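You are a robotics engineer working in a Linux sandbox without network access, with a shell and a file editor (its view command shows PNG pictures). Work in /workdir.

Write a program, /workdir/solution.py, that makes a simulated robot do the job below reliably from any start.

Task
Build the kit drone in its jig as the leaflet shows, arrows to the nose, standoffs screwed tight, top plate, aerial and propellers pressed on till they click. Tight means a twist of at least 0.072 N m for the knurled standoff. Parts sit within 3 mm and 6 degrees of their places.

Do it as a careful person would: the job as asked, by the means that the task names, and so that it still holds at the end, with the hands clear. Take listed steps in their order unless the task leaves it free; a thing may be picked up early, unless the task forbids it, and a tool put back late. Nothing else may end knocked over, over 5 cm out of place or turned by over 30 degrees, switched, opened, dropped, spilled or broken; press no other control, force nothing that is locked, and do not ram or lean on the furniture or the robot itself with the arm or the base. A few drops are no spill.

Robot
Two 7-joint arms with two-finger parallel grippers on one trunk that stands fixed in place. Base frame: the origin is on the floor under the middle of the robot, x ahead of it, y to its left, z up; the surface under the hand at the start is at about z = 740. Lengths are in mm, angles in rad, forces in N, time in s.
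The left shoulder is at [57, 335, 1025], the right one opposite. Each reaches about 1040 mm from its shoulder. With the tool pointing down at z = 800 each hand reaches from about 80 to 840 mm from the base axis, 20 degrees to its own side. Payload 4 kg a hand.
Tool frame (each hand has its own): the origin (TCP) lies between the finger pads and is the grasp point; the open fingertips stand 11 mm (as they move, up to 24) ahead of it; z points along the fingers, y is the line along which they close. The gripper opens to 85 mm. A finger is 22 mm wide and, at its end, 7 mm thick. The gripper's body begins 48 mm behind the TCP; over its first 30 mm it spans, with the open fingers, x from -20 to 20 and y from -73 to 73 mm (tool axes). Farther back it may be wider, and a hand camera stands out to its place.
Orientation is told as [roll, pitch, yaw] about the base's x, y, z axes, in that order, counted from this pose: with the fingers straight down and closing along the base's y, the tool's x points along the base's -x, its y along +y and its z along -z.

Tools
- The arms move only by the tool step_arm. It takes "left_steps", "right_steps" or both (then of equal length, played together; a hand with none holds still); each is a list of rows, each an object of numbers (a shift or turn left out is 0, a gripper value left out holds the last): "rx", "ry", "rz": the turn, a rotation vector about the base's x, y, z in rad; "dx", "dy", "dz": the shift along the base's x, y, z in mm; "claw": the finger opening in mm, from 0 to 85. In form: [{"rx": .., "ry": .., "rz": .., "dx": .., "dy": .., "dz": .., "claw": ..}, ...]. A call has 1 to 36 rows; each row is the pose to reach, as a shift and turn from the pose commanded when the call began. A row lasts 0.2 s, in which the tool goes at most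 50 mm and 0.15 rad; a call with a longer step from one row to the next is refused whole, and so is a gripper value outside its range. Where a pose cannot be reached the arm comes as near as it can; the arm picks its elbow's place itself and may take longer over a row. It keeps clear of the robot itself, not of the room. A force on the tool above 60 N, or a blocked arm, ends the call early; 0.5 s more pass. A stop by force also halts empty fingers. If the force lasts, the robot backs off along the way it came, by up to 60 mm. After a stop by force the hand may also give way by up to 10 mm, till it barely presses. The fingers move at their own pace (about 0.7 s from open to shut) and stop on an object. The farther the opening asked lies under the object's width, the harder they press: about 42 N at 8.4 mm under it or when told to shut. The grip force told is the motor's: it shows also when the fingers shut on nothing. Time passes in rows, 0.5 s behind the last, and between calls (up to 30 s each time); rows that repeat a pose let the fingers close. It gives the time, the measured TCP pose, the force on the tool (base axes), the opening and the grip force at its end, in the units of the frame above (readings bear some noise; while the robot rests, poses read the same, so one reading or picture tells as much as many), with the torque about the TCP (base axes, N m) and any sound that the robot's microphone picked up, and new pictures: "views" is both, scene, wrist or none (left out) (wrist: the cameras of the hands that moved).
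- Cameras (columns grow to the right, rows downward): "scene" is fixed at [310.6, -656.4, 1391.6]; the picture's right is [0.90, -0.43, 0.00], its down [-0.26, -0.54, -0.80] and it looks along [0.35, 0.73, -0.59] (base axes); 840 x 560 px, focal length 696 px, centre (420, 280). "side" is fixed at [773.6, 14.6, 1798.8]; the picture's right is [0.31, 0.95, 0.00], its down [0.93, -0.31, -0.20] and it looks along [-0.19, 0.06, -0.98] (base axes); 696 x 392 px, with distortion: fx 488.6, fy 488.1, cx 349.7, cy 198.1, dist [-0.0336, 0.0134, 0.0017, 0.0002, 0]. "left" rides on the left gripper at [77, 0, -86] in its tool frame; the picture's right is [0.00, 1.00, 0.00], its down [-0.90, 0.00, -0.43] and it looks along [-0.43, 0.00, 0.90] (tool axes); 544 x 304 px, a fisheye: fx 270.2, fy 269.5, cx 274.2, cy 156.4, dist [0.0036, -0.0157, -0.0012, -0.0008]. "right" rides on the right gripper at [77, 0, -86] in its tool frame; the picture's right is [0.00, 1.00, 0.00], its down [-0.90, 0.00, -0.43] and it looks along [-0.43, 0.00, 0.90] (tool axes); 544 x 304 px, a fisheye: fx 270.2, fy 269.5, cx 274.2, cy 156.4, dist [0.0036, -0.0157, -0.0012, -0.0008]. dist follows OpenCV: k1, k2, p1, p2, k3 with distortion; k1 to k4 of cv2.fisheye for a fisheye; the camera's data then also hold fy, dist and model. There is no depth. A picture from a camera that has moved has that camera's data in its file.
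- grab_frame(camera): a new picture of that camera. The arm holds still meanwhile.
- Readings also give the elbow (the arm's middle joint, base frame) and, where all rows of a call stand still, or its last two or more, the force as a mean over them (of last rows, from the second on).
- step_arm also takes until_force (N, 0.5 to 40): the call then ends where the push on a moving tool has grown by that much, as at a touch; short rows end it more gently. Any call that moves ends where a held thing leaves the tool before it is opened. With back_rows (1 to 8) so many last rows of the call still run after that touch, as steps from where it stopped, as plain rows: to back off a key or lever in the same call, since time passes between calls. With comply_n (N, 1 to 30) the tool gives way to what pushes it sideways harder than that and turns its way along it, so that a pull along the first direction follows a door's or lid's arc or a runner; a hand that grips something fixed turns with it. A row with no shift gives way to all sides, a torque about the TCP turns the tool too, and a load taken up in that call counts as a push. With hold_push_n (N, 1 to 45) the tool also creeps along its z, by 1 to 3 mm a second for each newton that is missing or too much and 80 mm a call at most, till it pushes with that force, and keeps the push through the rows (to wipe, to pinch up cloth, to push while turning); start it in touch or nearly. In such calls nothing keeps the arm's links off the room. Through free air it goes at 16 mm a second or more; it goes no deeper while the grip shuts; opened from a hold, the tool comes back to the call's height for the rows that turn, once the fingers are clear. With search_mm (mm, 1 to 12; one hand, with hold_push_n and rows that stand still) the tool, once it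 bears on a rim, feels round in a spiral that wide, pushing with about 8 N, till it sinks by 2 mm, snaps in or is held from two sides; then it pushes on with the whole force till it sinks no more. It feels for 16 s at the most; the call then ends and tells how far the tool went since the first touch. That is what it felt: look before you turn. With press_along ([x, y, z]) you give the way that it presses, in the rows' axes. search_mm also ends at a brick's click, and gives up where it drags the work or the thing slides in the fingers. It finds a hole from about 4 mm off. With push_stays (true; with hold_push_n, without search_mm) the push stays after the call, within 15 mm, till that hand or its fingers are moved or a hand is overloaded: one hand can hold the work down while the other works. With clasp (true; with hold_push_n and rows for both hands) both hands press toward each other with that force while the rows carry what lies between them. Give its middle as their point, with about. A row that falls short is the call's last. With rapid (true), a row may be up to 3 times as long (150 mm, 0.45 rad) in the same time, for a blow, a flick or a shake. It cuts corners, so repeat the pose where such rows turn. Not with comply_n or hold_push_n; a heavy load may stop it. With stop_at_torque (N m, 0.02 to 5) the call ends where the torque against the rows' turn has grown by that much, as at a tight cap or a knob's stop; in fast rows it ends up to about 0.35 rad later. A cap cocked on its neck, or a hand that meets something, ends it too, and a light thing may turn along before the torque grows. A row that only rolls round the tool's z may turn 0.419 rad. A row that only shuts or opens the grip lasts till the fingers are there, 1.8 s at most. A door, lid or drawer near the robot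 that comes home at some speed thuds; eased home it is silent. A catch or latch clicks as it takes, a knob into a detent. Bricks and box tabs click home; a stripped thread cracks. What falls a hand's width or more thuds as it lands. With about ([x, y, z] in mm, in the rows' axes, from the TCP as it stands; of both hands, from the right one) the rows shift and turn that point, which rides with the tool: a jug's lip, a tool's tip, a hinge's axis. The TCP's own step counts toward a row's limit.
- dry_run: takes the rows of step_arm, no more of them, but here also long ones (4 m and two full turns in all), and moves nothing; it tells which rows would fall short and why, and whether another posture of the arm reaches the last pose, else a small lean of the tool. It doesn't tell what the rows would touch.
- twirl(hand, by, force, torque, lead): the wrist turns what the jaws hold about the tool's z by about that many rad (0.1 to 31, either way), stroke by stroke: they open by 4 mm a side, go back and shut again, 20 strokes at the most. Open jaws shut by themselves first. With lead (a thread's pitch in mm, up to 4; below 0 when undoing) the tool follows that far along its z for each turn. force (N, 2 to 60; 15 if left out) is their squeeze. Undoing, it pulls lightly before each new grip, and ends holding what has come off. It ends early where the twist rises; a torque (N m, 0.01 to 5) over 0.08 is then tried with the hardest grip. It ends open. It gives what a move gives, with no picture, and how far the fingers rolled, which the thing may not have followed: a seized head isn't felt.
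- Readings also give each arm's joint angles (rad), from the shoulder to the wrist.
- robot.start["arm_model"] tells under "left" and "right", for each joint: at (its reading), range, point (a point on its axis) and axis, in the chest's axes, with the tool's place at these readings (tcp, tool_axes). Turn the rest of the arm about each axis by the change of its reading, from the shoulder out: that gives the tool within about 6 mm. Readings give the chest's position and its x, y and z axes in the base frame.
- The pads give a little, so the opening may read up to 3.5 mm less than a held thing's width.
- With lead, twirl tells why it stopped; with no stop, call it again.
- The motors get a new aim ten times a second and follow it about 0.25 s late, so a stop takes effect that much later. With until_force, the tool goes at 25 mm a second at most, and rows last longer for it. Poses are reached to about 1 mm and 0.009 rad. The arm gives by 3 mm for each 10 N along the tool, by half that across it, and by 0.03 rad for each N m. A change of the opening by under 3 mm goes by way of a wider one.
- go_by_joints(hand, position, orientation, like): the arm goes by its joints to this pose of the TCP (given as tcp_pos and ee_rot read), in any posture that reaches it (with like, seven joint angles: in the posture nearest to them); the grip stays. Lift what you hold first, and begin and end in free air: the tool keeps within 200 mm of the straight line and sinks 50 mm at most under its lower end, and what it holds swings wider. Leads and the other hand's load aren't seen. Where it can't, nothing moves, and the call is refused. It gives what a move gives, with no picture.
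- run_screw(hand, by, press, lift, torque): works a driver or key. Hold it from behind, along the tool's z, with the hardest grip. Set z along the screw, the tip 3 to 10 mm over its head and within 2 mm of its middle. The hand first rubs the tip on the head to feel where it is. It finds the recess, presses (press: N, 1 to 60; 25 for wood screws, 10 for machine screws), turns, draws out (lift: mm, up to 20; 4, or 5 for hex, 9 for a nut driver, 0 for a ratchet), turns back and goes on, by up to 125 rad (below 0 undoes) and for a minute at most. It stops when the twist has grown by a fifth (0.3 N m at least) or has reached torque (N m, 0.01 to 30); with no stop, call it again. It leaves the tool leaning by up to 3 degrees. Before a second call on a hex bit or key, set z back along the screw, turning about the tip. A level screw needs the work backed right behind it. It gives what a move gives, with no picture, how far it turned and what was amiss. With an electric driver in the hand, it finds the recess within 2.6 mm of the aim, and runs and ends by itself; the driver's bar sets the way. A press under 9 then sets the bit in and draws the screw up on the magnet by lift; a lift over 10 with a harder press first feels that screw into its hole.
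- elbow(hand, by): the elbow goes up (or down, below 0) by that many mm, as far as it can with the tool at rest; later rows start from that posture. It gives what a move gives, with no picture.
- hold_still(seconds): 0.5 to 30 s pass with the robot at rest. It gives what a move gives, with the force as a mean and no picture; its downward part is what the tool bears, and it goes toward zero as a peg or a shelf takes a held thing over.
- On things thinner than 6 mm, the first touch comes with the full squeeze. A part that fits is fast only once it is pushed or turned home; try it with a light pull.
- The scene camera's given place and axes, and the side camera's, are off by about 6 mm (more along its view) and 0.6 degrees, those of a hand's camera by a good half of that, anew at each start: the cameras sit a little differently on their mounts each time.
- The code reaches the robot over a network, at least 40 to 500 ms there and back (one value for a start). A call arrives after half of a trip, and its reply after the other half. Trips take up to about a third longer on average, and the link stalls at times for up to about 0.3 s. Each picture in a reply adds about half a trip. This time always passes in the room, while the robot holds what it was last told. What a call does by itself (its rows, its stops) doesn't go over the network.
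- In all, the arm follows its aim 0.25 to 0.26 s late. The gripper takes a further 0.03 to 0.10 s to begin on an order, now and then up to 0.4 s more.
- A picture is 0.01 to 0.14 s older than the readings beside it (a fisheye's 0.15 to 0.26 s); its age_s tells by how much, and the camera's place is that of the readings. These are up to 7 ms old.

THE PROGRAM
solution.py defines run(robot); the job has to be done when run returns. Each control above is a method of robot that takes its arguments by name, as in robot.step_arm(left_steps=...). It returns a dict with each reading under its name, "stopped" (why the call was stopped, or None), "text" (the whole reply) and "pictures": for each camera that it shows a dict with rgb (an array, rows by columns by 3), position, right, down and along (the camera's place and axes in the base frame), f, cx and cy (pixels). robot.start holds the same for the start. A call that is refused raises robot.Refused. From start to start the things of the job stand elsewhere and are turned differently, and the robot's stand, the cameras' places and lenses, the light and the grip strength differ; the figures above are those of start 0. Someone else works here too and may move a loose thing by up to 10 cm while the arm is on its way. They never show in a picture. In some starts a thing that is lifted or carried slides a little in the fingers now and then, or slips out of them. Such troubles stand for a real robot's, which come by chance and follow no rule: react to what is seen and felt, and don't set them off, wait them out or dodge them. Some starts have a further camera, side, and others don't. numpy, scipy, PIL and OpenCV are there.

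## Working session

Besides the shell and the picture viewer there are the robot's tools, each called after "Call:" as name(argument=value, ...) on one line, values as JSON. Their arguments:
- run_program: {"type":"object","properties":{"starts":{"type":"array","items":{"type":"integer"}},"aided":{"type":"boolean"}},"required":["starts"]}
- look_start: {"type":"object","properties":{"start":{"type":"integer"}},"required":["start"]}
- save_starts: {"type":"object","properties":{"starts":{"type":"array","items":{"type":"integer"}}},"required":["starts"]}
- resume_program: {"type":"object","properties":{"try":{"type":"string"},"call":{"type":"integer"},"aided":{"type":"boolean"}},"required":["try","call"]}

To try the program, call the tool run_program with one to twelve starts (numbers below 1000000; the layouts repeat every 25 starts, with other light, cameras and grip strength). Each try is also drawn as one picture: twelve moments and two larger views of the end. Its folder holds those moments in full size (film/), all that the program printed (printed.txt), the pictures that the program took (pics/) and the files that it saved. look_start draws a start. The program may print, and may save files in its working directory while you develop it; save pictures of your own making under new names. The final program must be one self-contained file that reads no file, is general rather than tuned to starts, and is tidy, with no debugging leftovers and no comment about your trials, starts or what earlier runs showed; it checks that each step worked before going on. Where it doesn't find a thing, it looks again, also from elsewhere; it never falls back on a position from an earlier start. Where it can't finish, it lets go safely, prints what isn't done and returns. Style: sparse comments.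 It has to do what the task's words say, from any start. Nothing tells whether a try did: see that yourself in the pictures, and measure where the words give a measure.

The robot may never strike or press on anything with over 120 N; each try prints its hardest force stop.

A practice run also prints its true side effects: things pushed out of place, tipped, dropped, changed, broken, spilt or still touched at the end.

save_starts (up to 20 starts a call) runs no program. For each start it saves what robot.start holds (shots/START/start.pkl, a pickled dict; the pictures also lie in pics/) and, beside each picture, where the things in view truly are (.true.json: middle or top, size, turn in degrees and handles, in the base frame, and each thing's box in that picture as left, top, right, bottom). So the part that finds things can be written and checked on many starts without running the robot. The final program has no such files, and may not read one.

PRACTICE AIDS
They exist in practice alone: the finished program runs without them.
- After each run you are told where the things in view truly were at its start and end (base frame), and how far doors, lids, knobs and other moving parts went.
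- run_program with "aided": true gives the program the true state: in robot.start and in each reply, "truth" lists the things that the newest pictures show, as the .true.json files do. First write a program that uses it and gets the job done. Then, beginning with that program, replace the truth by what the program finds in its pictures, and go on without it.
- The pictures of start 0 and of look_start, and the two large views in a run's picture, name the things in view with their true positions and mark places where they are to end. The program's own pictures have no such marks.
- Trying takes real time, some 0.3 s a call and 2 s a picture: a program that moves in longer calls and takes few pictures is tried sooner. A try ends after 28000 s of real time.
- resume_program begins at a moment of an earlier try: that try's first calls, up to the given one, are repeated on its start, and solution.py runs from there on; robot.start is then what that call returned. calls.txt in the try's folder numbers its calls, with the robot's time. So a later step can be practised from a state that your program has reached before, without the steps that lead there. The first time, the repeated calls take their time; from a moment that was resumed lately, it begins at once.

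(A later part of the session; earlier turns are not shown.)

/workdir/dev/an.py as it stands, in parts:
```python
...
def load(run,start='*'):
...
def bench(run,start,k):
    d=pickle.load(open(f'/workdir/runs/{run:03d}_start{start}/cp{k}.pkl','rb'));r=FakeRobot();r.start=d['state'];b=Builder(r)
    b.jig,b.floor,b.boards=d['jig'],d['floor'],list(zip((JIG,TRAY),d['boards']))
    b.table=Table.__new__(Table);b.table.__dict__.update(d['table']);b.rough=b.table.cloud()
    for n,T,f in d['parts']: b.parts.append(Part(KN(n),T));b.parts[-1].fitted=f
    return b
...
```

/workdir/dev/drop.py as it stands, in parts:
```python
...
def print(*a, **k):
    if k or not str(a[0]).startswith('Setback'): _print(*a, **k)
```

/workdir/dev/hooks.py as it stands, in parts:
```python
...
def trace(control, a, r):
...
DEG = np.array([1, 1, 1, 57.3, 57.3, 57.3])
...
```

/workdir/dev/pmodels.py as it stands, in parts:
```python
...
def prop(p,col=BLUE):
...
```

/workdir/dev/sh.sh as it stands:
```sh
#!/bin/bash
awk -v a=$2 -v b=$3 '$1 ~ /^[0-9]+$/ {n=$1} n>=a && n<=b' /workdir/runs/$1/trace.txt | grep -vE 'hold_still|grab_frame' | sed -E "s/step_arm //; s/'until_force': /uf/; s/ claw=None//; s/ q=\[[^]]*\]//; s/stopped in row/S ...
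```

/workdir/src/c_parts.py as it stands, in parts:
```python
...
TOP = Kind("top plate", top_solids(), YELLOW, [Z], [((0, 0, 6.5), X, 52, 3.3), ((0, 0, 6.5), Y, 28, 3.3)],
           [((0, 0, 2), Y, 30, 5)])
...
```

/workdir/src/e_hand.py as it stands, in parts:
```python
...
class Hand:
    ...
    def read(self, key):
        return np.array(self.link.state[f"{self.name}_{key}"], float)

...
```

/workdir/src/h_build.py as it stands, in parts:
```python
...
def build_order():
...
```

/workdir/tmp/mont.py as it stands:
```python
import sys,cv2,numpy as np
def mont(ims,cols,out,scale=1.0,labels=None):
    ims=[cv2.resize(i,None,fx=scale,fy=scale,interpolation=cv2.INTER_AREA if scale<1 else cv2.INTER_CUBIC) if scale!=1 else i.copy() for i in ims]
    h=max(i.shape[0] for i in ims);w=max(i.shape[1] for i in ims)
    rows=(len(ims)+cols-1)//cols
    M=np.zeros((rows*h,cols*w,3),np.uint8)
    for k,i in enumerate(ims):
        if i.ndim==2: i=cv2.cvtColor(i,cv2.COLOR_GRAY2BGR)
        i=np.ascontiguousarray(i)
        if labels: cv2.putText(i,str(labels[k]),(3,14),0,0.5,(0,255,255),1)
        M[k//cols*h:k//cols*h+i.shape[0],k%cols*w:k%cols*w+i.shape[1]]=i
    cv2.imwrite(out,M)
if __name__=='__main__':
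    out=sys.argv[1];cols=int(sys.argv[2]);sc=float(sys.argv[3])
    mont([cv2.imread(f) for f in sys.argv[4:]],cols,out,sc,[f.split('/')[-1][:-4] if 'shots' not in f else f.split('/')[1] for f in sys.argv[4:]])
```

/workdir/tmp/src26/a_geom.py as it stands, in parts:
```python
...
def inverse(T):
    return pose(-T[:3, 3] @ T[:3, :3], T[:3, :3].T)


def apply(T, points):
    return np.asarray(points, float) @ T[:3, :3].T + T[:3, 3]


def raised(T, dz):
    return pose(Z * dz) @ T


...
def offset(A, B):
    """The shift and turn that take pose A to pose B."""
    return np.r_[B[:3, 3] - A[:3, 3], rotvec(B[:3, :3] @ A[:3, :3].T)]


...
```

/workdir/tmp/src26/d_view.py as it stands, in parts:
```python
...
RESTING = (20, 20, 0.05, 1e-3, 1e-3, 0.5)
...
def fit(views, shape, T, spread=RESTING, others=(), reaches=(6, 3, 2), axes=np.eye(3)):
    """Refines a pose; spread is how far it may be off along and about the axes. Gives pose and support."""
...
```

Call:
run_program(starts=[406,407,414,422,423,424,400,410,413,417,418,420])

```text
start 406: the program ran to its end; ended at 1559 s after 778 calls; force stops 0; side effects: none; picture: runs/027_start406/film.png
truly, at the start (base frame, mm): bottom plate middle [731.0, 161.0, 751.0], turned 0.0 degrees; motor arm middle [599.0, 199.0, 756.0], turned -8.0 degrees; motor arm middle [386.0, 175.0, 756.0], turned -93.0 degrees; motor arm middle [535.0, 386.0, 756.0], turned 152.0 degrees; motor arm middle [556.0, 283.0, 756.0], turned -159.0 degrees; motor board middle [631.0, 372.0, 744.0], turned -48.0 degrees; flight controller middle [380.0, 324.0, 744.0], turned 40.0 degrees; flight camera middle [738.0, 318.0, 749.0], turned 141.0 degrees; knurled standoff middle [366.0, 51.0, 756.0], turned -88.0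 degrees; knurled standoff middle [649.0, -320.0, 756.0], turned 176.0 degrees; knurled standoff middle [662.0, -69.0, 756.0], turned -96.0 degrees; knurled standoff middle [417.0, -140.0, 756.0], turned 153.0 degrees; top plate middle [726.0, -20.0, 756.0], turned 0.0 degrees; plug-in aerial middle [721.0, -165.0, 784.0], turned -90.0 degrees; push-on propeller middle [515.0, -170.0, 761.0], turned -90.0 degrees; push-on propeller middle [477.0, -170.0, 761.0], turned -90.0 degrees
truly, at the end (base frame, mm): bottom plate middle [564.0, 71.0, 761.0], turned -90.0 degrees; motor arm middle [503.0, 124.0, 769.0], turned 125.0 degrees; motor arm middle [503.0, 18.0, 769.0], turned -126.0 degrees; motor arm middle [618.0, 18.0, 769.0], turned -55.0 degrees; motor arm middle [619.0, 123.0, 769.0], turned 55.0 degrees; motor board middle [561.0, 71.0, 757.0], turned -90.0 degrees; flight controller middle [560.0, 70.0, 765.0], turned -90.0 degrees; flight camera middle [501.0, 70.0, 763.0], turned -90.0 degrees; knurled standoff middle [527.0, 51.0, 774.0], turned -79.0 degrees; knurled standoff middle [595.0, 90.0, 774.0], turned -151.0 degrees; knurled standoff middle [527.0, 89.0, 774.0], turned -86.0 degrees; knurled standoff middle [595.0, 52.0, 774.0], turned 156.0 degrees; top plate middle [553.0, 71.0, 789.0], turned -90.0 degrees; plug-in aerial middle [625.0, 71.0, 793.0], turned -64.0 degrees; push-on propeller middle [483.0, 152.0, 781.0], turned -55.0 degrees; push-on propeller middle [483.0, -11.0, 781.0], turned -125.0 degrees
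Setback: the blue propeller was not where it had been.
done 18 1552.4 1427 128
The drone is built.

start 407: the program ran to its end; ended at 1903 s after 767 calls; force stops 0; side effects: none; picture: runs/027_start407/film.png
truly, at the start (base frame, mm): bottom plate middle [772.0, 9.0, 751.0], turned 1.0 degrees; motor arm middle [629.0, 275.0, 756.0], turned 36.0 degrees; motor arm middle [752.0, 247.0, 756.0], turned 168.0 degrees; motor arm middle [652.0, 74.0, 756.0], turned 23.0 degrees; motor arm middle [472.0, 149.0, 756.0], turned -67.0 degrees; motor board middle [696.0, 166.0, 744.0], turned -102.0 degrees; flight controller middle [555.0, 176.0, 744.0], turned 175.0 degrees; flight camera middle [865.0, 216.0, 749.0], turned 90.0 degrees; knurled standoff middle [499.0, -417.0, 756.0], turned -95.0 degrees; knurled standoff middle [749.0, -486.0, 756.0], turned 152.0 degrees; knurled standoff middle [510.0, -212.0, 756.0], turned 153.0 degrees; knurled standoff middle [364.0, -230.0, 756.0], turned -174.0 degrees; top plate middle [773.0, -167.0, 756.0], turned 5.0 degrees; plug-in aerial middle [771.0, -315.0, 784.0], turned -90.0 degrees; push-on propeller middle [565.0, -320.0, 761.0], turned -90.0 degrees; push-on propeller middle [527.0, -320.0, 761.0], turned -90.0 degrees
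truly, at the end (base frame, mm): bottom plate middle [614.0, -80.0, 761.0], turned -90.0 degrees; motor arm middle [670.0, -132.0, 769.0], turned -53.0 degrees; motor arm middle [669.0, -27.0, 769.0], turned 56.0 degrees; motor arm middle [554.0, -28.0, 769.0], turned 124.0 degrees; motor arm middle [553.0, -132.0, 769.0], turned -127.0 degrees; motor board middle [611.0, -80.0, 757.0], turned -90.0 degrees; flight controller middle [611.0, -80.0, 765.0], turned -90.0 degrees; flight camera middle [552.0, -80.0, 763.0], turned -90.0 degrees; knurled standoff middle [645.0, -99.0, 774.0], turned -77.0 degrees; knurled standoff middle [645.0, -61.0, 774.0], turned -167.0 degrees; knurled standoff middle [577.0, -99.0, 774.0], turned 127.0 degrees; knurled standoff middle [577.0, -61.0, 774.0], turned -178.0 degrees; top plate middle [603.0, -80.0, 789.0], turned -90.0 degrees; plug-in aerial middle [675.0, -79.0, 793.0], turned -69.0 degrees; push-on propeller middle [534.0, 1.0, 781.0], turned -55.0 degrees; push-on propeller middle [532.0, -160.0, 781.0], turned -124.0 degrees
Setback: the blue arm has moved.
done 18 1896.1 1525 128
The drone is built.

start 414: the program ran to its end; ended at 1710 s after 727 calls; force stops 0; side effects: none; picture: runs/027_start414/film.png
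truly, at the start (base frame, mm): bottom plate middle [725.0, 137.0, 751.0], turned -3.0 degrees; motor arm middle [314.0, 75.0, 756.0], turned -32.0 degrees; motor arm middle [558.0, 180.0, 756.0], turned 60.0 degrees; motor arm middle [737.0, 400.0, 756.0], turned -44.0 degrees; motor arm middle [597.0, 307.0, 756.0], turned 164.0 degrees; motor board middle [424.0, 273.0, 744.0], turned 72.0 degrees; flight controller middle [458.0, 378.0, 744.0], turned 4.0 degrees; flight camera middle [899.0, 262.0, 749.0], turned 59.0 degrees; knurled standoff middle [623.0, -238.0, 762.0], turned -116.0 degrees; knurled standoff middle [460.0, -324.0, 756.0], turned -120.0 degrees; knurled standoff middle [405.0, -29.0, 756.0], turned -92.0 degrees; knurled standoff middle [799.0, -313.0, 756.0], turned 79.0 degrees; top plate middle [733.0, -62.0, 756.0], turned 3.0 degrees; plug-in aerial middle [721.0, -215.0, 784.0], turned -90.0 degrees; push-on propeller middle [515.0, -220.0, 761.0], turned -90.0 degrees; push-on propeller middle [477.0, -220.0, 761.0], turned -90.0 degrees
truly, at the end (base frame, mm): bottom plate middle [564.0, 21.0, 761.0], turned -90.0 degrees; motor arm middle [504.0, 74.0, 769.0], turned 122.0 degrees; motor arm middle [503.0, -32.0, 769.0], turned -125.0 degrees; motor arm middle [619.0, -32.0, 769.0], turned -54.0 degrees; motor arm middle [618.0, 73.0, 769.0], turned 54.0 degrees; motor board middle [561.0, 21.0, 757.0], turned -90.0 degrees; flight controller middle [560.0, 21.0, 765.0], turned -90.0 degrees; flight camera middle [500.0, 20.0, 763.0], turned -90.0 degrees; knurled standoff middle [526.0, 40.0, 774.0], turned -79.0 degrees; knurled standoff middle [595.0, 2.0, 774.0], turned -100.0 degrees; knurled standoff middle [527.0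, 2.0, 774.0], turned -80.0 degrees; knurled standoff middle [594.0, 40.0, 774.0], turned 96.0 degrees; top plate middle [553.0, 21.0, 789.0], turned -90.0 degrees; plug-in aerial middle [625.0, 21.0, 793.0], turned -66.0 degrees; push-on propeller middle [486.0, 103.0, 781.0], turned -55.0 degrees; push-on propeller middle [483.0, -61.0, 781.0], turned -124.0 degrees
done 18 1703.1 1538 173
The drone is built.

start 422: the program ran to its end; ended at 1491 s after 731 calls; force stops 0; side effects: none; picture: runs/027_start422/film.png
truly, at the start (base frame, mm): bottom plate middle [715.0, 264.0, 751.0], turned 102.0 degrees; motor arm middle [392.0, 153.0, 756.0], turned 108.0 degrees; motor arm middle [697.0, 419.0, 756.0], turned -176.0 degrees; motor arm middle [803.0, 437.0, 756.0], turned 60.0 degrees; motor arm middle [428.0, 23.0, 756.0], turned 109.0 degrees; motor board middle [456.0, 209.0, 744.0], turned -180.0 degrees; flight controller middle [556.0, 224.0, 744.0], turned -58.0 degrees; flight camera middle [587.0, 421.0, 749.0], turned -110.0 degrees; knurled standoff middle [463.0, -61.0, 756.0], turned -85.0 degrees; knurled standoff middle [476.0, -244.0, 756.0], turned 43.0 degrees; knurled standoff middle [694.0, -60.0, 756.0], turned -46.0 degrees; knurled standoff middle [568.0, -63.0, 756.0], turned -93.0 degrees; top plate middle [776.0, -20.0, 756.0], turned 0.0 degrees; plug-in aerial middle [771.0, -165.0, 784.0], turned -90.0 degrees; push-on propeller middle [565.0, -170.0, 761.0], turned -90.0 degrees; push-on propeller middle [527.0, -170.0, 761.0], turned -90.0 degrees
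truly, at the end (base frame, mm): bottom plate middle [614.0, 70.0, 761.0], turned -90.0 degrees; motor arm middle [553.0, 122.0, 769.0], turned 125.0 degrees; motor arm middle [669.0, 122.0, 769.0], turned 55.0 degrees; motor arm middle [668.0, 17.0, 769.0], turned -56.0 degrees; motor arm middle [553.0, 17.0, 769.0], turned -126.0 degrees; motor board middle [611.0, 69.0, 757.0], turned -90.0 degrees; flight controller middle [611.0, 70.0, 765.0], turned -90.0 degrees; flight camera middle [551.0, 70.0, 763.0], turned -90.0 degrees; knurled standoff middle [577.0, 89.0, 774.0], turned -87.0 degrees; knurled standoff middle [645.0, 89.0, 774.0], turned 63.0 degrees; knurled standoff middle [645.0, 51.0, 774.0], turned -51.0 degrees; knurled standoff middle [577.0, 51.0, 774.0], turned -91.0 degrees; top plate middle [603.0, 70.0, 789.0], turned -90.0 degrees; plug-in aerial middle [675.0, 70.0, 793.0], turned -68.0 degrees; push-on propeller middle [533.0, 150.0, 781.0], turned -56.0 degrees; push-on propeller middle [533.0, -11.0, 781.0], turned -125.0 degrees
done 18 1485.0 1498 156
The drone is built.

start 423: the program ran to its end; ended at 2151 s after 1114 calls; force stops 0; side effects: none; picture: runs/027_start423/film.png
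truly, at the start (base frame, mm): bottom plate middle [731.0, 161.0, 751.0], turned 0.0 degrees; motor arm middle [298.0, 156.0, 756.0], turned 11.0 degrees; motor arm middle [474.0, 261.0, 756.0], turned -53.0 degrees; motor arm middle [478.0, 394.0, 756.0], turned -79.0 degrees; motor arm middle [387.0, 38.0, 756.0], turned -130.0 degrees; motor board middle [596.0, 277.0, 744.0], turned -41.0 degrees; flight controller middle [557.0, 377.0, 744.0], turned 24.0 degrees; flight camera middle [626.0, 205.0, 749.0], turned 25.0 degrees; knurled standoff middle [431.0, -36.0, 756.0], turned -135.0 degrees; knurled standoff middle [439.0, 127.0, 756.0], turned 125.0 degrees; knurled standoff middle [691.0, -120.0, 756.0], turned -89.0 degrees; knurled standoff middle [393.0, -147.0, 756.0], turned -83.0 degrees; top plate middle [728.0, -13.0, 756.0], turned 1.0 degrees; plug-in aerial middle [721.0, -165.0, 784.0], turned -90.0 degrees; push-on propeller middle [515.0, -170.0, 761.0], turned -90.0 degrees; push-on propeller middle [448.0, -175.0, 745.0], turned -67.0 degrees
truly, at the end (base frame, mm): bottom plate middle [564.0, 71.0, 761.0], turned -90.0 degrees; motor arm middle [504.0, 123.0, 769.0], turned 124.0 degrees; motor arm middle [618.0, 123.0, 769.0], turned 55.0 degrees; motor arm middle [618.0, 18.0, 769.0], turned -55.0 degrees; motor arm middle [504.0, 17.0, 769.0], turned -125.0 degrees; motor board middle [561.0, 70.0, 757.0], turned -90.0 degrees; flight controller middle [561.0, 71.0, 765.0], turned -90.0 degrees; flight camera middle [501.0, 70.0, 763.0], turned -90.0 degrees; knurled standoff middle [527.0, 51.0, 774.0], turned -141.0 degrees; knurled standoff middle [527.0, 89.0, 774.0], turned 125.0 degrees; knurled standoff middle [595.0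, 52.0, 774.0], turned -99.0 degrees; knurled standoff middle [595.0, 90.0, 774.0], turned -90.0 degrees; top plate middle [553.0, 71.0, 789.0], turned -90.0 degrees; plug-in aerial middle [625.0, 71.0, 793.0], turned -70.0 degrees; push-on propeller middle [484.0, 152.0, 781.0], turned -55.0 degrees; push-on propeller middle [638.0, 152.0, 781.0], turned 55.0 degrees
Setback: the standoff has slid in the fingers.
Setback: the blue propeller was not where it had been.
Setback: the blue propeller was not where it had been.
Setback: the blue propeller was not where it had been.
Setback: the fingers did not close well on the blue propeller.
Setback: the fingers did not close well on the blue propeller.
Setback: the fingers did not close well on the blue propeller.
done 18 2145.4 1753 185
The drone is built.

start 424: the program ran to its end; ended at 1575 s after 761 calls; force stops 0; side effects: none; picture: runs/027_start424/film.png
truly, at the start (base frame, mm): bottom plate middle [772.0, 129.0, 751.0], turned -2.0 degrees; motor arm middle [444.0, 119.0, 756.0], turned -83.0 degrees; motor arm middle [481.0, 452.0, 756.0], turned -176.0 degrees; motor arm middle [798.0, 401.0, 756.0], turned 51.0 degrees; motor arm middle [655.0, 358.0, 756.0], turned -165.0 degrees; motor board middle [671.0, 293.0, 744.0], turned -96.0 degrees; flight controller middle [741.0, 260.0, 744.0], turned 176.0 degrees; flight camera middle [639.0, 227.0, 749.0], turned 20.0 degrees; knurled standoff middle [672.0, -196.0, 762.0], turned -179.0 degrees; knurled standoff middle [474.0, -68.0, 756.0], turned 156.0 degrees; knurled standoff middle [413.0, -244.0, 756.0], turned -64.0 degrees; knurled standoff middle [463.0, 34.0, 756.0], turned 102.0 degrees; top plate middle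 [776.0, -20.0, 756.0], turned 0.0 degrees; plug-in aerial middle [771.0, -165.0, 784.0], turned -90.0 degrees; push-on propeller middle [565.0, -170.0, 761.0], turned -90.0 degrees; push-on propeller middle [527.0, -170.0, 761.0], turned -90.0 degrees
truly, at the end (base frame, mm): bottom plate middle [614.0, 70.0, 761.0], turned -90.0 degrees; motor arm middle [554.0, 123.0, 769.0], turned 124.0 degrees; motor arm middle [669.0, 123.0, 769.0], turned 56.0 degrees; motor arm middle [670.0, 18.0, 769.0], turned -54.0 degrees; motor arm middle [554.0, 18.0, 769.0], turned -126.0 degrees; motor board middle [611.0, 70.0, 757.0], turned -90.0 degrees; flight controller middle [611.0, 70.0, 765.0], turned -90.0 degrees; flight camera middle [552.0, 70.0, 763.0], turned -90.0 degrees; knurled standoff middle [645.0, 51.0, 774.0], turned 178.0 degrees; knurled standoff middle [577.0, 89.0, 774.0], turned 158.0 degrees; knurled standoff middle [645.0, 89.0, 774.0], turned -2.0 degrees; knurled standoff middle [577.0, 51.0, 774.0], turned 94.0 degrees; top plate middle [603.0, 70.0, 789.0], turned -90.0 degrees; plug-in aerial middle [676.0, 70.0, 793.0], turned -67.0 degrees; push-on propeller middle [534.0, 151.0, 781.0], turned -56.0 degrees; push-on propeller middle [534.0, -11.0, 781.0], turned -125.0 degrees
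Setback: the orange arm has slid in the fingers.
Setback: the orange propeller has slid in the fingers.
done 18 1568.9 1439 139
The drone is built.

start 400: the program ran to its end; ended at 1665 s after 790 calls; force stops 0; side effects: none; picture: runs/027_start400/film.png
truly, at the start (base frame, mm): bottom plate middle [782.0, 226.0, 751.0], turned 4.0 degrees; motor arm middle [525.0, 272.0, 756.0], turned -100.0 degrees; motor arm middle [454.0, 158.0, 756.0], turned -103.0 degrees; motor arm middle [624.0, 299.0, 756.0], turned 152.0 degrees; motor arm middle [720.0, 422.0, 756.0], turned 74.0 degrees; motor board middle [603.0, 207.0, 744.0], turned 59.0 degrees; flight controller middle [337.0, 306.0, 744.0], turned 11.0 degrees; flight camera middle [665.0, 219.0, 749.0], turned 116.0 degrees; knurled standoff middle [710.0, -337.0, 756.0], turned -71.0 degrees; knurled standoff middle [709.0, -63.0, 756.0], turned -155.0 degrees; knurled standoff middle [456.0, -140.0, 756.0], turned 129.0 degrees; knurled standoff middle [818.0, -128.0, 756.0], turned -158.0 degrees; top plate middle [776.0, -20.0, 756.0], turned 0.0 degrees; plug-in aerial middle [771.0, -165.0, 784.0], turned -90.0 degrees; push-on propeller middle [565.0, -170.0, 761.0], turned -90.0 degrees; push-on propeller middle [527.0, -170.0, 761.0], turned -90.0 degrees
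truly, at the end (base frame, mm): bottom plate middle [614.0, 71.0, 761.0], turned -90.0 degrees; motor arm middle [554.0, 123.0, 769.0], turned 125.0 degrees; motor arm middle [554.0, 18.0, 769.0], turned -125.0 degrees; motor arm middle [669.0, 18.0, 769.0], turned -55.0 degrees; motor arm middle [669.0, 123.0, 769.0], turned 53.0 degrees; motor board middle [611.0, 70.0, 757.0], turned -90.0 degrees; flight controller middle [611.0, 71.0, 765.0], turned -90.0 degrees; flight camera middle [552.0, 71.0, 763.0], turned -90.0 degrees; knurled standoff middle [645.0, 90.0, 774.0], turned -24.0 degrees; knurled standoff middle [577.0, 52.0, 774.0], turned -164.0 degrees; knurled standoff middle [577.0, 90.0, 774.0], turned 128.0 degrees; knurled standoff middle [645.0, 52.0, 774.0], turned -163.0 degrees; top plate middle [603.0, 71.0, 789.0], turned -90.0 degrees; plug-in aerial middle [675.0, 71.0, 794.0], turned -69.0 degrees; push-on propeller middle [534.0, 152.0, 781.0], turned -55.0 degrees; push-on propeller middle [534.0, -10.0, 781.0], turned -125.0 degrees
Setback: the blue arm has slid in the fingers.
Setback: the standoff has moved.
Setback: the standoff has slid in the fingers.
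done 18 1659.1 1490 137
The drone is built.

start 410: the program ran to its end; ended at 1999 s after 910 calls; force stops 0; side effects: none; picture: runs/027_start410/film.png
truly, at the start (base frame, mm): bottom plate middle [784.0, -59.0, 751.0], turned 1.0 degrees; motor arm middle [517.0, 131.0, 756.0], turned -55.0 degrees; motor arm middle [631.0, 126.0, 756.0], turned 65.0 degrees; motor arm middle [689.0, 246.0, 756.0], turned -114.0 degrees; motor arm middle [405.0, -133.0, 756.0], turned -127.0 degrees; motor board middle [751.0, 92.0, 744.0], turned -180.0 degrees; flight controller middle [604.0, 23.0, 744.0], turned -89.0 degrees; flight camera middle [878.0, 137.0, 749.0], turned 139.0 degrees; knurled standoff middle [675.0, 32.0, 756.0], turned -68.0 degrees; knurled standoff middle [497.0, -272.0, 756.0], turned -129.0 degrees; knurled standoff middle [758.0, -316.0, 756.0], turned -111.0 degrees; knurled standoff middle [610.0, -247.0, 756.0], turned -125.0 degrees; top plate middle [781.0, -224.0, 756.0], turned -6.0 degrees; plug-in aerial middle [771.0, -365.0, 784.0], turned -90.0 degrees; push-on propeller middle [565.0, -370.0, 761.0], turned -90.0 degrees; push-on propeller middle [466.0, -359.0, 745.0], turned -91.0 degrees
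truly, at the end (base frame, mm): bottom plate middle [614.0, -130.0, 761.0], turned -90.0 degrees; motor arm middle [554.0, -77.0, 769.0], turned 125.0 degrees; motor arm middle [669.0, -77.0, 769.0], turned 55.0 degrees; motor arm middle [670.0, -182.0, 769.0], turned -54.0 degrees; motor arm middle [554.0, -183.0, 769.0], turned -125.0 degrees; motor board middle [612.0, -130.0, 757.0], turned -90.0 degrees; flight controller middle [612.0, -130.0, 765.0], turned -90.0 degrees; flight camera middle [552.0, -130.0, 763.0], turned -90.0 degrees; knurled standoff middle [577.0, -111.0, 774.0], turned -90.0 degrees; knurled standoff middle [645.0, -149.0, 774.0], turned -136.0 degrees; knurled standoff middle [645.0, -111.0, 774.0], turned -112.0 degrees; knurled standoff middle [577.0, -149.0, 774.0], turned -127.0 degrees; top plate middle [603.0, -130.0, 789.0], turned -90.0 degrees; plug-in aerial middle [675.0, -130.0, 793.0], turned -66.0 degrees; push-on propeller middle [533.0, -49.0, 781.0], turned -56.0 degrees; push-on propeller middle [689.0, -48.0, 781.0], turned 56.0 degrees
Setback: the bottom plate has slid in the fingers.
Setback: the bottom plate has slid in the fingers.
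Setback: the orange arm has slid in the fingers.
Setback: the orange propeller has slid in the fingers.
Setback: the left hand did not get through (None).
done 18 1993.1 1607 157
The drone is built.

start 413: the program ran to its end; ended at 1917 s after 811 calls; force stops 0; side effects: none; picture: runs/027_start413/film.png
truly, at the start (base frame, mm): bottom plate middle [730.0, 38.0, 751.0], turned 0.0 degrees; motor arm middle [377.0, -163.0, 756.0], turned 0.0 degrees; motor arm middle [458.0, 334.0, 756.0], turned -157.0 degrees; motor arm middle [664.0, 204.0, 756.0], turned 115.0 degrees; motor arm middle [517.0, 165.0, 756.0], turned -112.0 degrees; motor board middle [630.0, 104.0, 744.0], turned -171.0 degrees; flight controller middle [728.0, 377.0, 744.0], turned -150.0 degrees; flight camera middle [811.0, 232.0, 749.0], turned -61.0 degrees; knurled standoff middle [309.0, -223.0, 756.0], turned 74.0 degrees; knurled standoff middle [367.0, -41.0, 756.0], turned -71.0 degrees; knurled standoff middle [681.0, -321.0, 756.0], turned 41.0 degrees; knurled standoff middle [436.0, -388.0, 756.0], turned 150.0 degrees; top plate middle [726.0, -120.0, 756.0], turned 0.0 degrees; plug-in aerial middle [721.0, -265.0, 784.0], turned -90.0 degrees; push-on propeller middle [515.0, -270.0, 761.0], turned -90.0 degrees; push-on propeller middle [439.0, -280.0, 745.0], turned -68.0 degrees
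truly, at the end (base frame, mm): bottom plate middle [564.0, -30.0, 761.0], turned -90.0 degrees; motor arm middle [504.0, 23.0, 769.0], turned 124.0 degrees; motor arm middle [619.0, 23.0, 769.0], turned 54.0 degrees; motor arm middle [618.0, -82.0, 769.0], turned -55.0 degrees; motor arm middle [503.0, -82.0, 769.0], turned -126.0 degrees; motor board middle [561.0, -30.0, 757.0], turned -90.0 degrees; flight controller middle [561.0, -30.0, 765.0], turned -90.0 degrees; flight camera middle [501.0, -30.0, 763.0], turned -90.0 degrees; knurled standoff middle [527.0, -11.0, 774.0], turned 68.0 degrees; knurled standoff middle [527.0, -49.0, 774.0], turned -85.0 degrees; knurled standoff middle [595.0, -49.0, 774.0], turned 57.0 degrees; knurled standoff middle [595.0, -11.0, 774.0], turned 173.0 degrees; top plate middle [553.0, -30.0, 789.0], turned -90.0 degrees; plug-in aerial middle [625.0, -30.0, 793.0], turned -72.0 degrees; push-on propeller middle [485.0, 52.0, 781.0], turned -55.0 degrees; push-on propeller middle [482.0, -111.0, 781.0], turned 56.0 degrees
done 18 1911.0 1653 160
The drone is built.

start 417: the program ran to its end; ended at 1794 s after 716 calls; force stops 0; side effects: none; picture: runs/027_start417/film.png
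truly, at the start (base frame, mm): bottom plate middle [758.0, -20.0, 751.0], turned -174.0 degrees; motor arm middle [398.0, -260.0, 756.0], turned 12.0 degrees; motor arm middle [429.0, -125.0, 756.0], turned 109.0 degrees; motor arm middle [599.0, 195.0, 756.0], turned -11.0 degrees; motor arm middle [375.0, -2.0, 756.0], turned -7.0 degrees; motor board middle [565.0, 87.0, 744.0], turned 11.0 degrees; flight controller middle [506.0, 13.0, 744.0], turned -18.0 degrees; flight camera middle [819.0, 158.0, 749.0], turned 94.0 degrees; knurled standoff middle [765.0, -447.0, 756.0], turned -75.0 degrees; knurled standoff middle [820.0, -354.0, 756.0], turned 163.0 degrees; knurled standoff middle [695.0, -275.0, 756.0], turned -44.0 degrees; knurled standoff middle [880.0, -371.0, 756.0], turned -71.0 degrees; top plate middle [777.0, -223.0, 756.0], turned -5.0 degrees; plug-in aerial middle [771.0, -365.0, 784.0], turned -90.0 degrees; push-on propeller middle [565.0, -370.0, 761.0], turned -90.0 degrees; push-on propeller middle [527.0, -370.0, 761.0], turned -90.0 degrees
truly, at the end (base frame, mm): bottom plate middle [614.0, -130.0, 761.0], turned -90.0 degrees; motor arm middle [554.0, -77.0, 769.0], turned 124.0 degrees; motor arm middle [554.0, -182.0, 769.0], turned -126.0 degrees; motor arm middle [669.0, -182.0, 769.0], turned -54.0 degrees; motor arm middle [669.0, -77.0, 769.0], turned 55.0 degrees; motor board middle [611.0, -130.0, 757.0], turned -90.0 degrees; flight controller middle [611.0, -130.0, 765.0], turned -90.0 degrees; flight camera middle [551.0, -130.0, 763.0], turned -90.0 degrees; knurled standoff middle [645.0, -149.0, 774.0], turned -59.0 degrees; knurled standoff middle [577.0, -111.0, 774.0], turned 176.0 degrees; knurled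 standoff middle [577.0, -149.0, 774.0], turned -46.0 degrees; knurled standoff middle [645.0, -111.0, 774.0], turned -48.0 degrees; top plate middle [603.0, -130.0, 789.0], turned -90.0 degrees; plug-in aerial middle [675.0, -130.0, 793.0], turned -67.0 degrees; push-on propeller middle [534.0, -49.0, 781.0], turned -55.0 degrees; push-on propeller middle [533.0, -210.0, 781.0], turned -125.0 degrees
done 18 1787.0 1636 171
The drone is built.

start 418: the program ran to its end; ended at 1631 s after 723 calls; force stops 0; side effects: none; picture: runs/027_start418/film.png
truly, at the start (base frame, mm): bottom plate middle [772.0, 149.0, 751.0], turned 7.0 degrees; motor arm middle [357.0, 102.0, 756.0], turned 106.0 degrees; motor arm middle [612.0, -150.0, 756.0], turned -175.0 degrees; motor arm middle [639.0, 206.0, 756.0], turned 125.0 degrees; motor arm middle [526.0, 129.0, 756.0], turned -16.0 degrees; motor board middle [433.0, 85.0, 744.0], turned 124.0 degrees; flight controller middle [828.0, 268.0, 744.0], turned -154.0 degrees; flight camera middle [565.0, 317.0, 749.0], turned 174.0 degrees; knurled standoff middle [478.0, -15.0, 756.0], turned -70.0 degrees; knurled standoff middle [485.0, -110.0, 756.0], turned -27.0 degrees; knurled standoff middle [767.0, -201.0, 756.0], turned 109.0 degrees; knurled standoff middle [465.0, -288.0, 756.0], turned -7.0 degrees; top plate middle [782.0, -115.0, 756.0], turned 2.0 degrees; plug-in aerial middle [771.0, -265.0, 784.0], turned -90.0 degrees; push-on propeller middle [565.0, -270.0, 761.0], turned -90.0 degrees; push-on propeller middle [527.0, -270.0, 761.0], turned -90.0 degrees
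truly, at the end (base frame, mm): bottom plate middle [614.0, -30.0, 761.0], turned -90.0 degrees; motor arm middle [669.0, -82.0, 769.0], turned -54.0 degrees; motor arm middle [668.0, 23.0, 769.0], turned 55.0 degrees; motor arm middle [553.0, 22.0, 769.0], turned 124.0 degrees; motor arm middle [553.0, -83.0, 769.0], turned -126.0 degrees; motor board middle [610.0, -30.0, 757.0], turned -90.0 degrees; flight controller middle [610.0, -30.0, 765.0], turned -90.0 degrees; flight camera middle [550.0, -30.0, 763.0], turned -90.0 degrees; knurled standoff middle [577.0, -49.0, 774.0], turned -104.0 degrees; knurled standoff middle [576.0, -11.0, 774.0], turned -44.0 degrees; knurled standoff middle [645.0, -48.0, 774.0], turned 111.0 degrees; knurled standoff middle [644.0, -10.0, 774.0], turned -12.0 degrees; top plate middle [603.0, -30.0, 789.0], turned -90.0 degrees; plug-in aerial middle [675.0, -29.0, 793.0], turned -68.0 degrees; push-on propeller middle [533.0, 51.0, 781.0], turned -55.0 degrees; push-on propeller middle [533.0, -111.0, 781.0], turned -124.0 degrees
done 18 1624.8 1391 115
The drone is built.

start 420: the program ran to its end; ended at 2396 s after 979 calls; force stops 0; side effects: none; picture: runs/027_start420/film.png
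truly, at the start (base frame, mm): bottom plate middle [764.0, 129.0, 751.0], turned 15.0 degrees; motor arm middle [455.0, -36.0, 756.0], turned 111.0 degrees; motor arm middle [466.0, 244.0, 756.0], turned 123.0 degrees; motor arm middle [467.0, 415.0, 756.0], turned -98.0 degrees; motor arm middle [443.0, 122.0, 756.0], turned -155.0 degrees; motor board middle [658.0, 323.0, 744.0], turned 15.0 degrees; flight controller middle [740.0, 364.0, 744.0], turned 55.0 degrees; flight camera middle [633.0, 208.0, 749.0], turned -29.0 degrees; knurled standoff middle [735.0, -279.0, 756.0], turned -72.0 degrees; knurled standoff middle [661.0, 140.0, 756.0], turned 42.0 degrees; knurled standoff middle [649.0, -109.0, 756.0], turned -120.0 degrees; knurled standoff middle [733.0, -208.0, 756.0], turned -85.0 degrees; top plate middle [781.0, -70.0, 756.0], turned 5.0 degrees; plug-in aerial middle [771.0, -215.0, 784.0], turned -90.0 degrees; push-on propeller middle [565.0, -220.0, 761.0], turned -90.0 degrees; push-on propeller middle [527.0, -220.0, 761.0], turned -90.0 degrees
truly, at the end (base frame, mm): bottom plate middle [614.0, 20.0, 761.0], turned -90.0 degrees; motor arm middle [554.0, 73.0, 769.0], turned 124.0 degrees; motor arm middle [669.0, 73.0, 769.0], turned 56.0 degrees; motor arm middle [670.0, -32.0, 769.0], turned -54.0 degrees; motor arm middle [553.0, -32.0, 769.0], turned -127.0 degrees; motor board middle [611.0, 20.0, 757.0], turned -90.0 degrees; flight controller middle [612.0, 20.0, 765.0], turned -90.0 degrees; flight camera middle [552.0, 19.0, 763.0], turned -90.0 degrees; knurled standoff middle [645.0, 39.0, 774.0], turned -50.0 degrees; knurled standoff middle [577.0, 39.0, 774.0], turned 20.0 degrees; knurled standoff middle [578.0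, 1.0, 774.0], turned -101.0 degrees; knurled standoff middle [646.0, 1.0, 774.0], turned -111.0 degrees; top plate middle [603.0, 20.0, 789.0], turned -90.0 degrees; plug-in aerial middle [676.0, 20.0, 793.0], turned -63.0 degrees; push-on propeller middle [534.0, 102.0, 781.0], turned -55.0 degrees; push-on propeller middle [532.0, -60.0, 781.0], turned -124.0 degrees
Setback: the blue arm did not come up.
Setback: the standoff has slid in the fingers.
Setback: the left hand did not get through (stopped in row 11 (left hand): the held thing left the tool; the commanded pose is now the measured one).
Setback: the standoff was not where it had been.
Setback: the camera has slid in the fingers.
Setback: the left hand did not get through (stopped in row 23 (left hand): the held thing left the tool; the commanded pose is now the measured one).
Setback: the blue propeller has slid in the fingers.
done 18 2368.4 1922 239
The drone is built.
```

```bash
cd /workdir && cp -r src tmp/src27 && cat > dev/audit.py <<'E'
import sys,glob,re,numpy as np
for d in sorted(glob.glob(f'/workdir/runs/{int(sys.argv[1]):03d}_start*')):
    k=-1;tq={};sn={};arm={};prop={};sg={};frame=[];lean=0;pe=0;cr=0
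    for l in open(d+'/trace.txt'):
        if l.startswith('# CHECKPOINT'): k=int(l.split()[2])
        elif l.startswith('# screw'): tq[k]=l.split()[2]+('' if 'torque asked' in last else '!')
        elif l.startswith('# inspect') and ' arm ' in l: arm[k]=float(l.split('[')[1].strip(']\n').split()[5])
        elif l.startswith('# sight') and k>=14: sg[k]=float(l.split('[')[1].strip(']\n').split()[5])
        elif l.startswith('# inspect') and 'propeller' in l: v=np.array(l.split('[')[1].strip(']\n').split(),float);prop[k]=f'{np.hypot(*v[:2]):.1f}/{v[2]:.1f}/{v[5]:.0f}'
        elif l.startswith('# frame'): frame.append(l.split('[')[0][8:].strip())
        elif l.startswith('# peck'): pe+=1
        elif l[0].isdigit():
            last=l
            if 'snap' in l or 'click' in l: sn[k]=sn.get(k,0)+1
            lean+='leant' in l;cr+='crack' in l
    print(d[-3:],'tq',*tq.values(),'| snaps',''.join(str(sn.get(k,0)) for k in range(18)),'| arms',*[f'{arm.get(k,9):.1f}' for k in (2,3,1,4)],'->',*[f'{x:.1f}' for x in sg.values()],'| props',*prop.values(),'| pecks',pe,'lean',lean,'crack',cr,'| frame',min(frame,default=''),len(frame))
E
python3 dev/audit.py 27
```

```text
400 tq 0.11 0.11 0.11 0.11 | snaps 000000000000111111 | arms 0.2 -0.0 0.2 -0.1 -> -0.5 -0.0 0.2 -1.5 | props 0.5/0.3/0 1.2/0.6/0 0.8/0.3/-0 1.8/1.0/0 | pecks 19 lean 0 crack 0 | frame 0.72 4
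406 tq 0.11 0.11 0.11 0.11 | snaps 000000000000111111 | arms 0.5 -0.1 0.3 0.0 -> -0.4 -0.7 -0.5 -0.7 | props 1.8/0.2/-0 0.6/0.5/0 0.8/0.5/-1 0.6/1.0/0 | pecks 19 lean 0 crack 0 | frame 0.74 2
407 tq 0.11 0.11 0.11 0.11 | snaps 000000000000111111 | arms 0.0 -0.1 -0.3 0.2 -> -1.7 1.8 -2.5 0.9 | props 0.4/0.5/1 1.0/0.5/-0 1.6/1.0/0 1.0/0.2/0 | pecks 18 lean 0 crack 0 | frame 0.68 2
410 tq 0.11 0.11 0.11 0.11 | snaps 000000000000111111 | arms 0.5 0.9 0.0 0.1 -> 1.2 1.4 -0.8 0.6 | props 0.4/-0.2/-0 0.6/0.3/-0 0.5/0.4/0 0.2/0.5/0 | pecks 18 lean 0 crack 0 | frame 0.67 5
413 tq 0.09 0.09 0.09 0.1 | snaps 000000000000111111 | arms 0.6 -0.2 0.1 -0.5 -> -1.5 -0.3 -0.8 -0.3 | props 0.5/0.8/1 0.3/1.0/-0 0.4/0.5/0 0.8/0.5/-0 | pecks 18 lean 0 crack 0 | frame 0.67 1
414 tq 0.11 0.11 0.11 0.11 | snaps 000000000000111111 | arms -0.3 0.3 -0.2 -0.5 -> -3.2 0.9 -0.6 -2.9 | props 2.0/1.0/1 0.8/0.3/0 0.7/0.6/0 0.8/0.9/0 | pecks 19 lean 0 crack 0 | frame 0.65 1
417 tq 0.11 0.11 0.11 0.11 | snaps 000000000000111111 | arms 0.2 0.5 -0.1 0.1 -> -0.2 1.1 -0.9 0.1 | props 0.3/-0.0/0 0.8/0.7/-0 0.5/0.9/0 0.4/0.7/0 | pecks 18 lean 0 crack 0 | frame 0.70 1
418 tq 0.11 0.11 0.11 0.11 | snaps 000000000000111111 | arms -0.0 0.5 0.1 -0.6 -> -0.8 0.8 -0.9 -0.7 | props 0.7/0.5/0 1.0/1.0/0 0.5/0.6/0 0.0/1.0/1 | pecks 18 lean 0 crack 0 | frame 0.74 2
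420 tq 0.09 0.09 0.09 0.1 | snaps 000000000000111111 | arms -0.2 0.8 0.1 0.0 -> -1.3 1.4 -2.5 0.7 | props 0.7/0.7/0 0.7/0.5/0 1.5/0.6/0 0.5/0.6/0 | pecks 18 lean 0 crack 0 | frame 0.62 9
422 tq 0.09 0.11 0.11 0.11 | snaps 000000000000111111 | arms 0.1 -0.2 -0.0 -0.2 -> 0.3 -1.5 -0.8 -0.7 | props 0.4/0.4/-0 0.9/0.7/1 0.4/0.6/-0 1.5/0.5/-0 | pecks 18 lean 0 crack 0 | frame 0.68 1
423 tq 0.11 0.11 0.11 0.11 | snaps 000000000000111111 | arms 0.1 0.1 -0.2 0.1 -> -1.7 -0.3 0.0 0.0 | props 1.2/0.6/0 0.6/0.2/1 0.5/0.1/-0 0.8/0.1/-0 | pecks 19 lean 0 crack 0 | frame 0.69 8
424 tq 0.11 0.11 0.11 0.11 | snaps 000000000000111111 | arms 0.1 0.2 0.0 0.2 -> -0.6 1.2 -0.7 1.1 | props 0.3/0.4/-0 1.5/0.3/-0 0.5/1.2/-0 0.2/0.2/-0 | pecks 18 lean 0 crack 0 | frame 0.72 3
```

```bash
cd /workdir && n=$(grep 'CHECKPOINT 14' runs/027_start414/trace.txt | cut -d' ' -f5); dev/sh.sh 027_start414 $((n+12)) $((n+32)) 170; cat > tmp/p1.py <<'E'
exec(open('dev/an.py').read())
run=int(sys.argv[1])
for d in sorted(glob.glob(f'runs/{run:03d}_start*')):
    s=int(d.split('start')[1]);b=bench(run,s,17);V=list(load(run,s).values())[-2:]
    seats=build_order();out=[]
    top=fit(V,TOP.shape,b.jig@seats[12].place,RESTING,(),(4,2,2))[0]@inverse(seats[12].place)
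    for st in seats[14:]:
        G=b.jig@st.place;T,sc=fit(V,st.kind.shape,raised(G,.5),RESTING,[(st.base.kind.shape,b.jig@st.base.place)],(6,3,2))
        out.append(f"{apply(inverse(G),T[:3,3])[1]:5.1f}/{apply(inverse(top@st.place),T[:3,3])[1]:5.1f}")
    print(s,(offset(b.jig,top)*DEG)[[0,1,5]],*out)
E
python3 tmp/p1.py 27
```

```text
# taken orange propeller 0.78 13.7 14.1 614
615 right n=5 {uf15} d=[ 0. 0. 25.] p=[513.4,-219.8,807.2] r=[0.0,0.0,-1.565] F=[-0.6,0.1,0.2] M=[0.02,-0.01,0.0] o=14.1 g=22.2 
616 right n=14 d=[-31.18 321.5 17.91] p=[481.5,102.9,827.3] r=[0.004,0.0,-0.964] F=[-0.3,0.1,0.4] M=[-0.04,-0.01,0.0] o=14.1 g=22.5 
# hold orange propeller 0.73 False 618
# sight 0.61 [ 3.5 0.84 0.03 -0. 0. -3.22]
619 right n=3 {uf4} d=[ 3.57 0.79 -9.1 ] p=[486.2,103.3,816.5] r=[0.004,0.0,-0.964] F=[0.2,0.1,-0.2] M=[-0.04,0.03,-0.03] o=14.1 g=21.2 
620 right n=15 {uf4} d=[ 0.1 -0.16 -16.83] p=[486.3,102.7,802.3] r=[0.002,0.0,-0.964] F=[0.5,1.4,-0.1] M=[-0.02,0.04,-0.01] o=14.1 g=21.3 heard: snap | ST 15 : force
# peck orange propeller [0 0] [-0.43 0.28 0.18] [ 0.5 1.4 -0.1] snap
621 right n=1 d=[-0.41 0.24 -0. ] p=[486.2,102.4,802.5] r=[0.002,0.002,-0.964] F=[-0.6,1.9,-1.1] M=[0.01,0.04,0.03] o=14.1 g=21.5 
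622 right n=1 {uf4} d=[-3.06 -1.06 0. ] p=[485.2,102.0,803.0] r=[0.004,0.0,-0.964] F=[0.3,1.3,-1.7] M=[0.06,0.03,0.02] o=14.1 g=21.8 ST 1 : force
623 right n=2 d=[0. 0. 0.] claw=27.7 p=[484.8,101.5,802.8] r=[0.004,0.0,-0.964] F=[1.0,-0.6,0.1] M=[-0.02,-0.01,0.02] o=27.8 g=0.2 
624 right n=4 d=[-0.06 -0.03 35. ] p=[483.7,100.8,838.1] r=[0.005,0.002,-0.964] F=[0.3,0.0,-0.3] M=[0.0,0.04,-0.02] o=27.8 g=0.1 
625 right n=16 d=[ -64.91 -662.28 162.34] p=[420.6,-556.8,1001.5] r=[-0.003,0.002,-2.321] F=[0.2,0.1,-0.6] M=[-0.02,0.01,0.0] o=27.8 g=0.1 
626 left n=11 {uf5} d=[ 63.44 -458.18 -139.18] p=[482.0,95.7,857.9] r=[0.0,-0.004,-1.475] F=[1.0,0.3,-0.6] M=[-0.01,-0.01,-0.01] o=84.7 g=0.0 
629 left n=12 d=[1.13 4.94 2.32] p=[483.9,103.2,860.9] r=[-0.005,-0.002,-3.081] F=[-0.7,-0.7,0.3] M=[-0.05,0.01,-0.03] o=84.7 g=0.1 
# inspect orange propeller 0.67 [ 1.87 0.69 0.96 -0. -0.01 0.54]
# CHECKPOINT 15 call 631 t 1519.6
# plan orange propeller right 0.11 0.00 w=13.7
632 left n=11 {uf5} d=[-63.91 456.78 139.03] p=[421.3,561.0,997.9] r=[0.007,0.004,-2.016] F=[0.3,0.1,0.3] M=[0.01,0.04,-0.04] o=84.7 g=0.0 
633 right n=15 d=[ 133.02 340.22 -158.76] p=[554.3,-222.1,842.4] r=[-0.004,0.0,-0.362] F=[0.5,0.3,0.1] M=[-0.05,-0.03,-0.02] o=85.3 g=0.1 
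400 [0.23 0.55 0.18]  -0.4/ -0.3   0.7/ -0.2   0.1/ -0.1  -1.6/ -2.1
406 [-0.29  0.47  0.18]  -0.6/ -0.9  -0.7/ -1.0  -0.8/ -0.6  -0.3/ -1.1
407 [0.14 0.19 0.42]  -0.8/ -1.4   2.8/  1.7  -1.9/ -2.7   0.8/  0.0
410 [0.17 0.16 0.45]   0.0/ -0.6   1.7/  0.6   0.3/ -0.6   0.1/ -0.7
413 [ 0.03 -0.26 -0.07]  -1.6/ -1.6  -0.4/ -0.2  -1.1/ -1.2  -1.0/ -0.7
414 [-0.59  0.67 -0.05]  -2.9/ -2.9   0.8/  1.0  -0.4/  0.5  -0.5/ -1.2
417 [ 0.18 -0.01  0.21]  -1.0/ -1.3   1.2/  0.6  -0.5/ -1.1  -0.4/ -0.6
418 [-0.4  -0.13  0.29]   0.2/ -0.8   1.0/  0.8  -0.3/ -0.6  -0.0/ -0.9
420 [ 0.63 -0.13  0.19]  -1.0/ -0.9   2.4/  1.6  -1.6/ -2.5   0.2/  0.4
422 [ 0.05 -0.51  0.32]   0.7/ -0.1  -1.7/ -2.1  -0.6/ -1.5  -1.4/ -1.7
423 [-0.1   0.24 -0.05]  -1.5/ -1.4  -0.1/ -0.1   0.5/  0.8   0.5/  0.3
424 [ 0.42 -0.01 -0.01]  -1.0/ -0.6   2.2/  1.9  -0.2/ -0.5   0.3/  0.7
```

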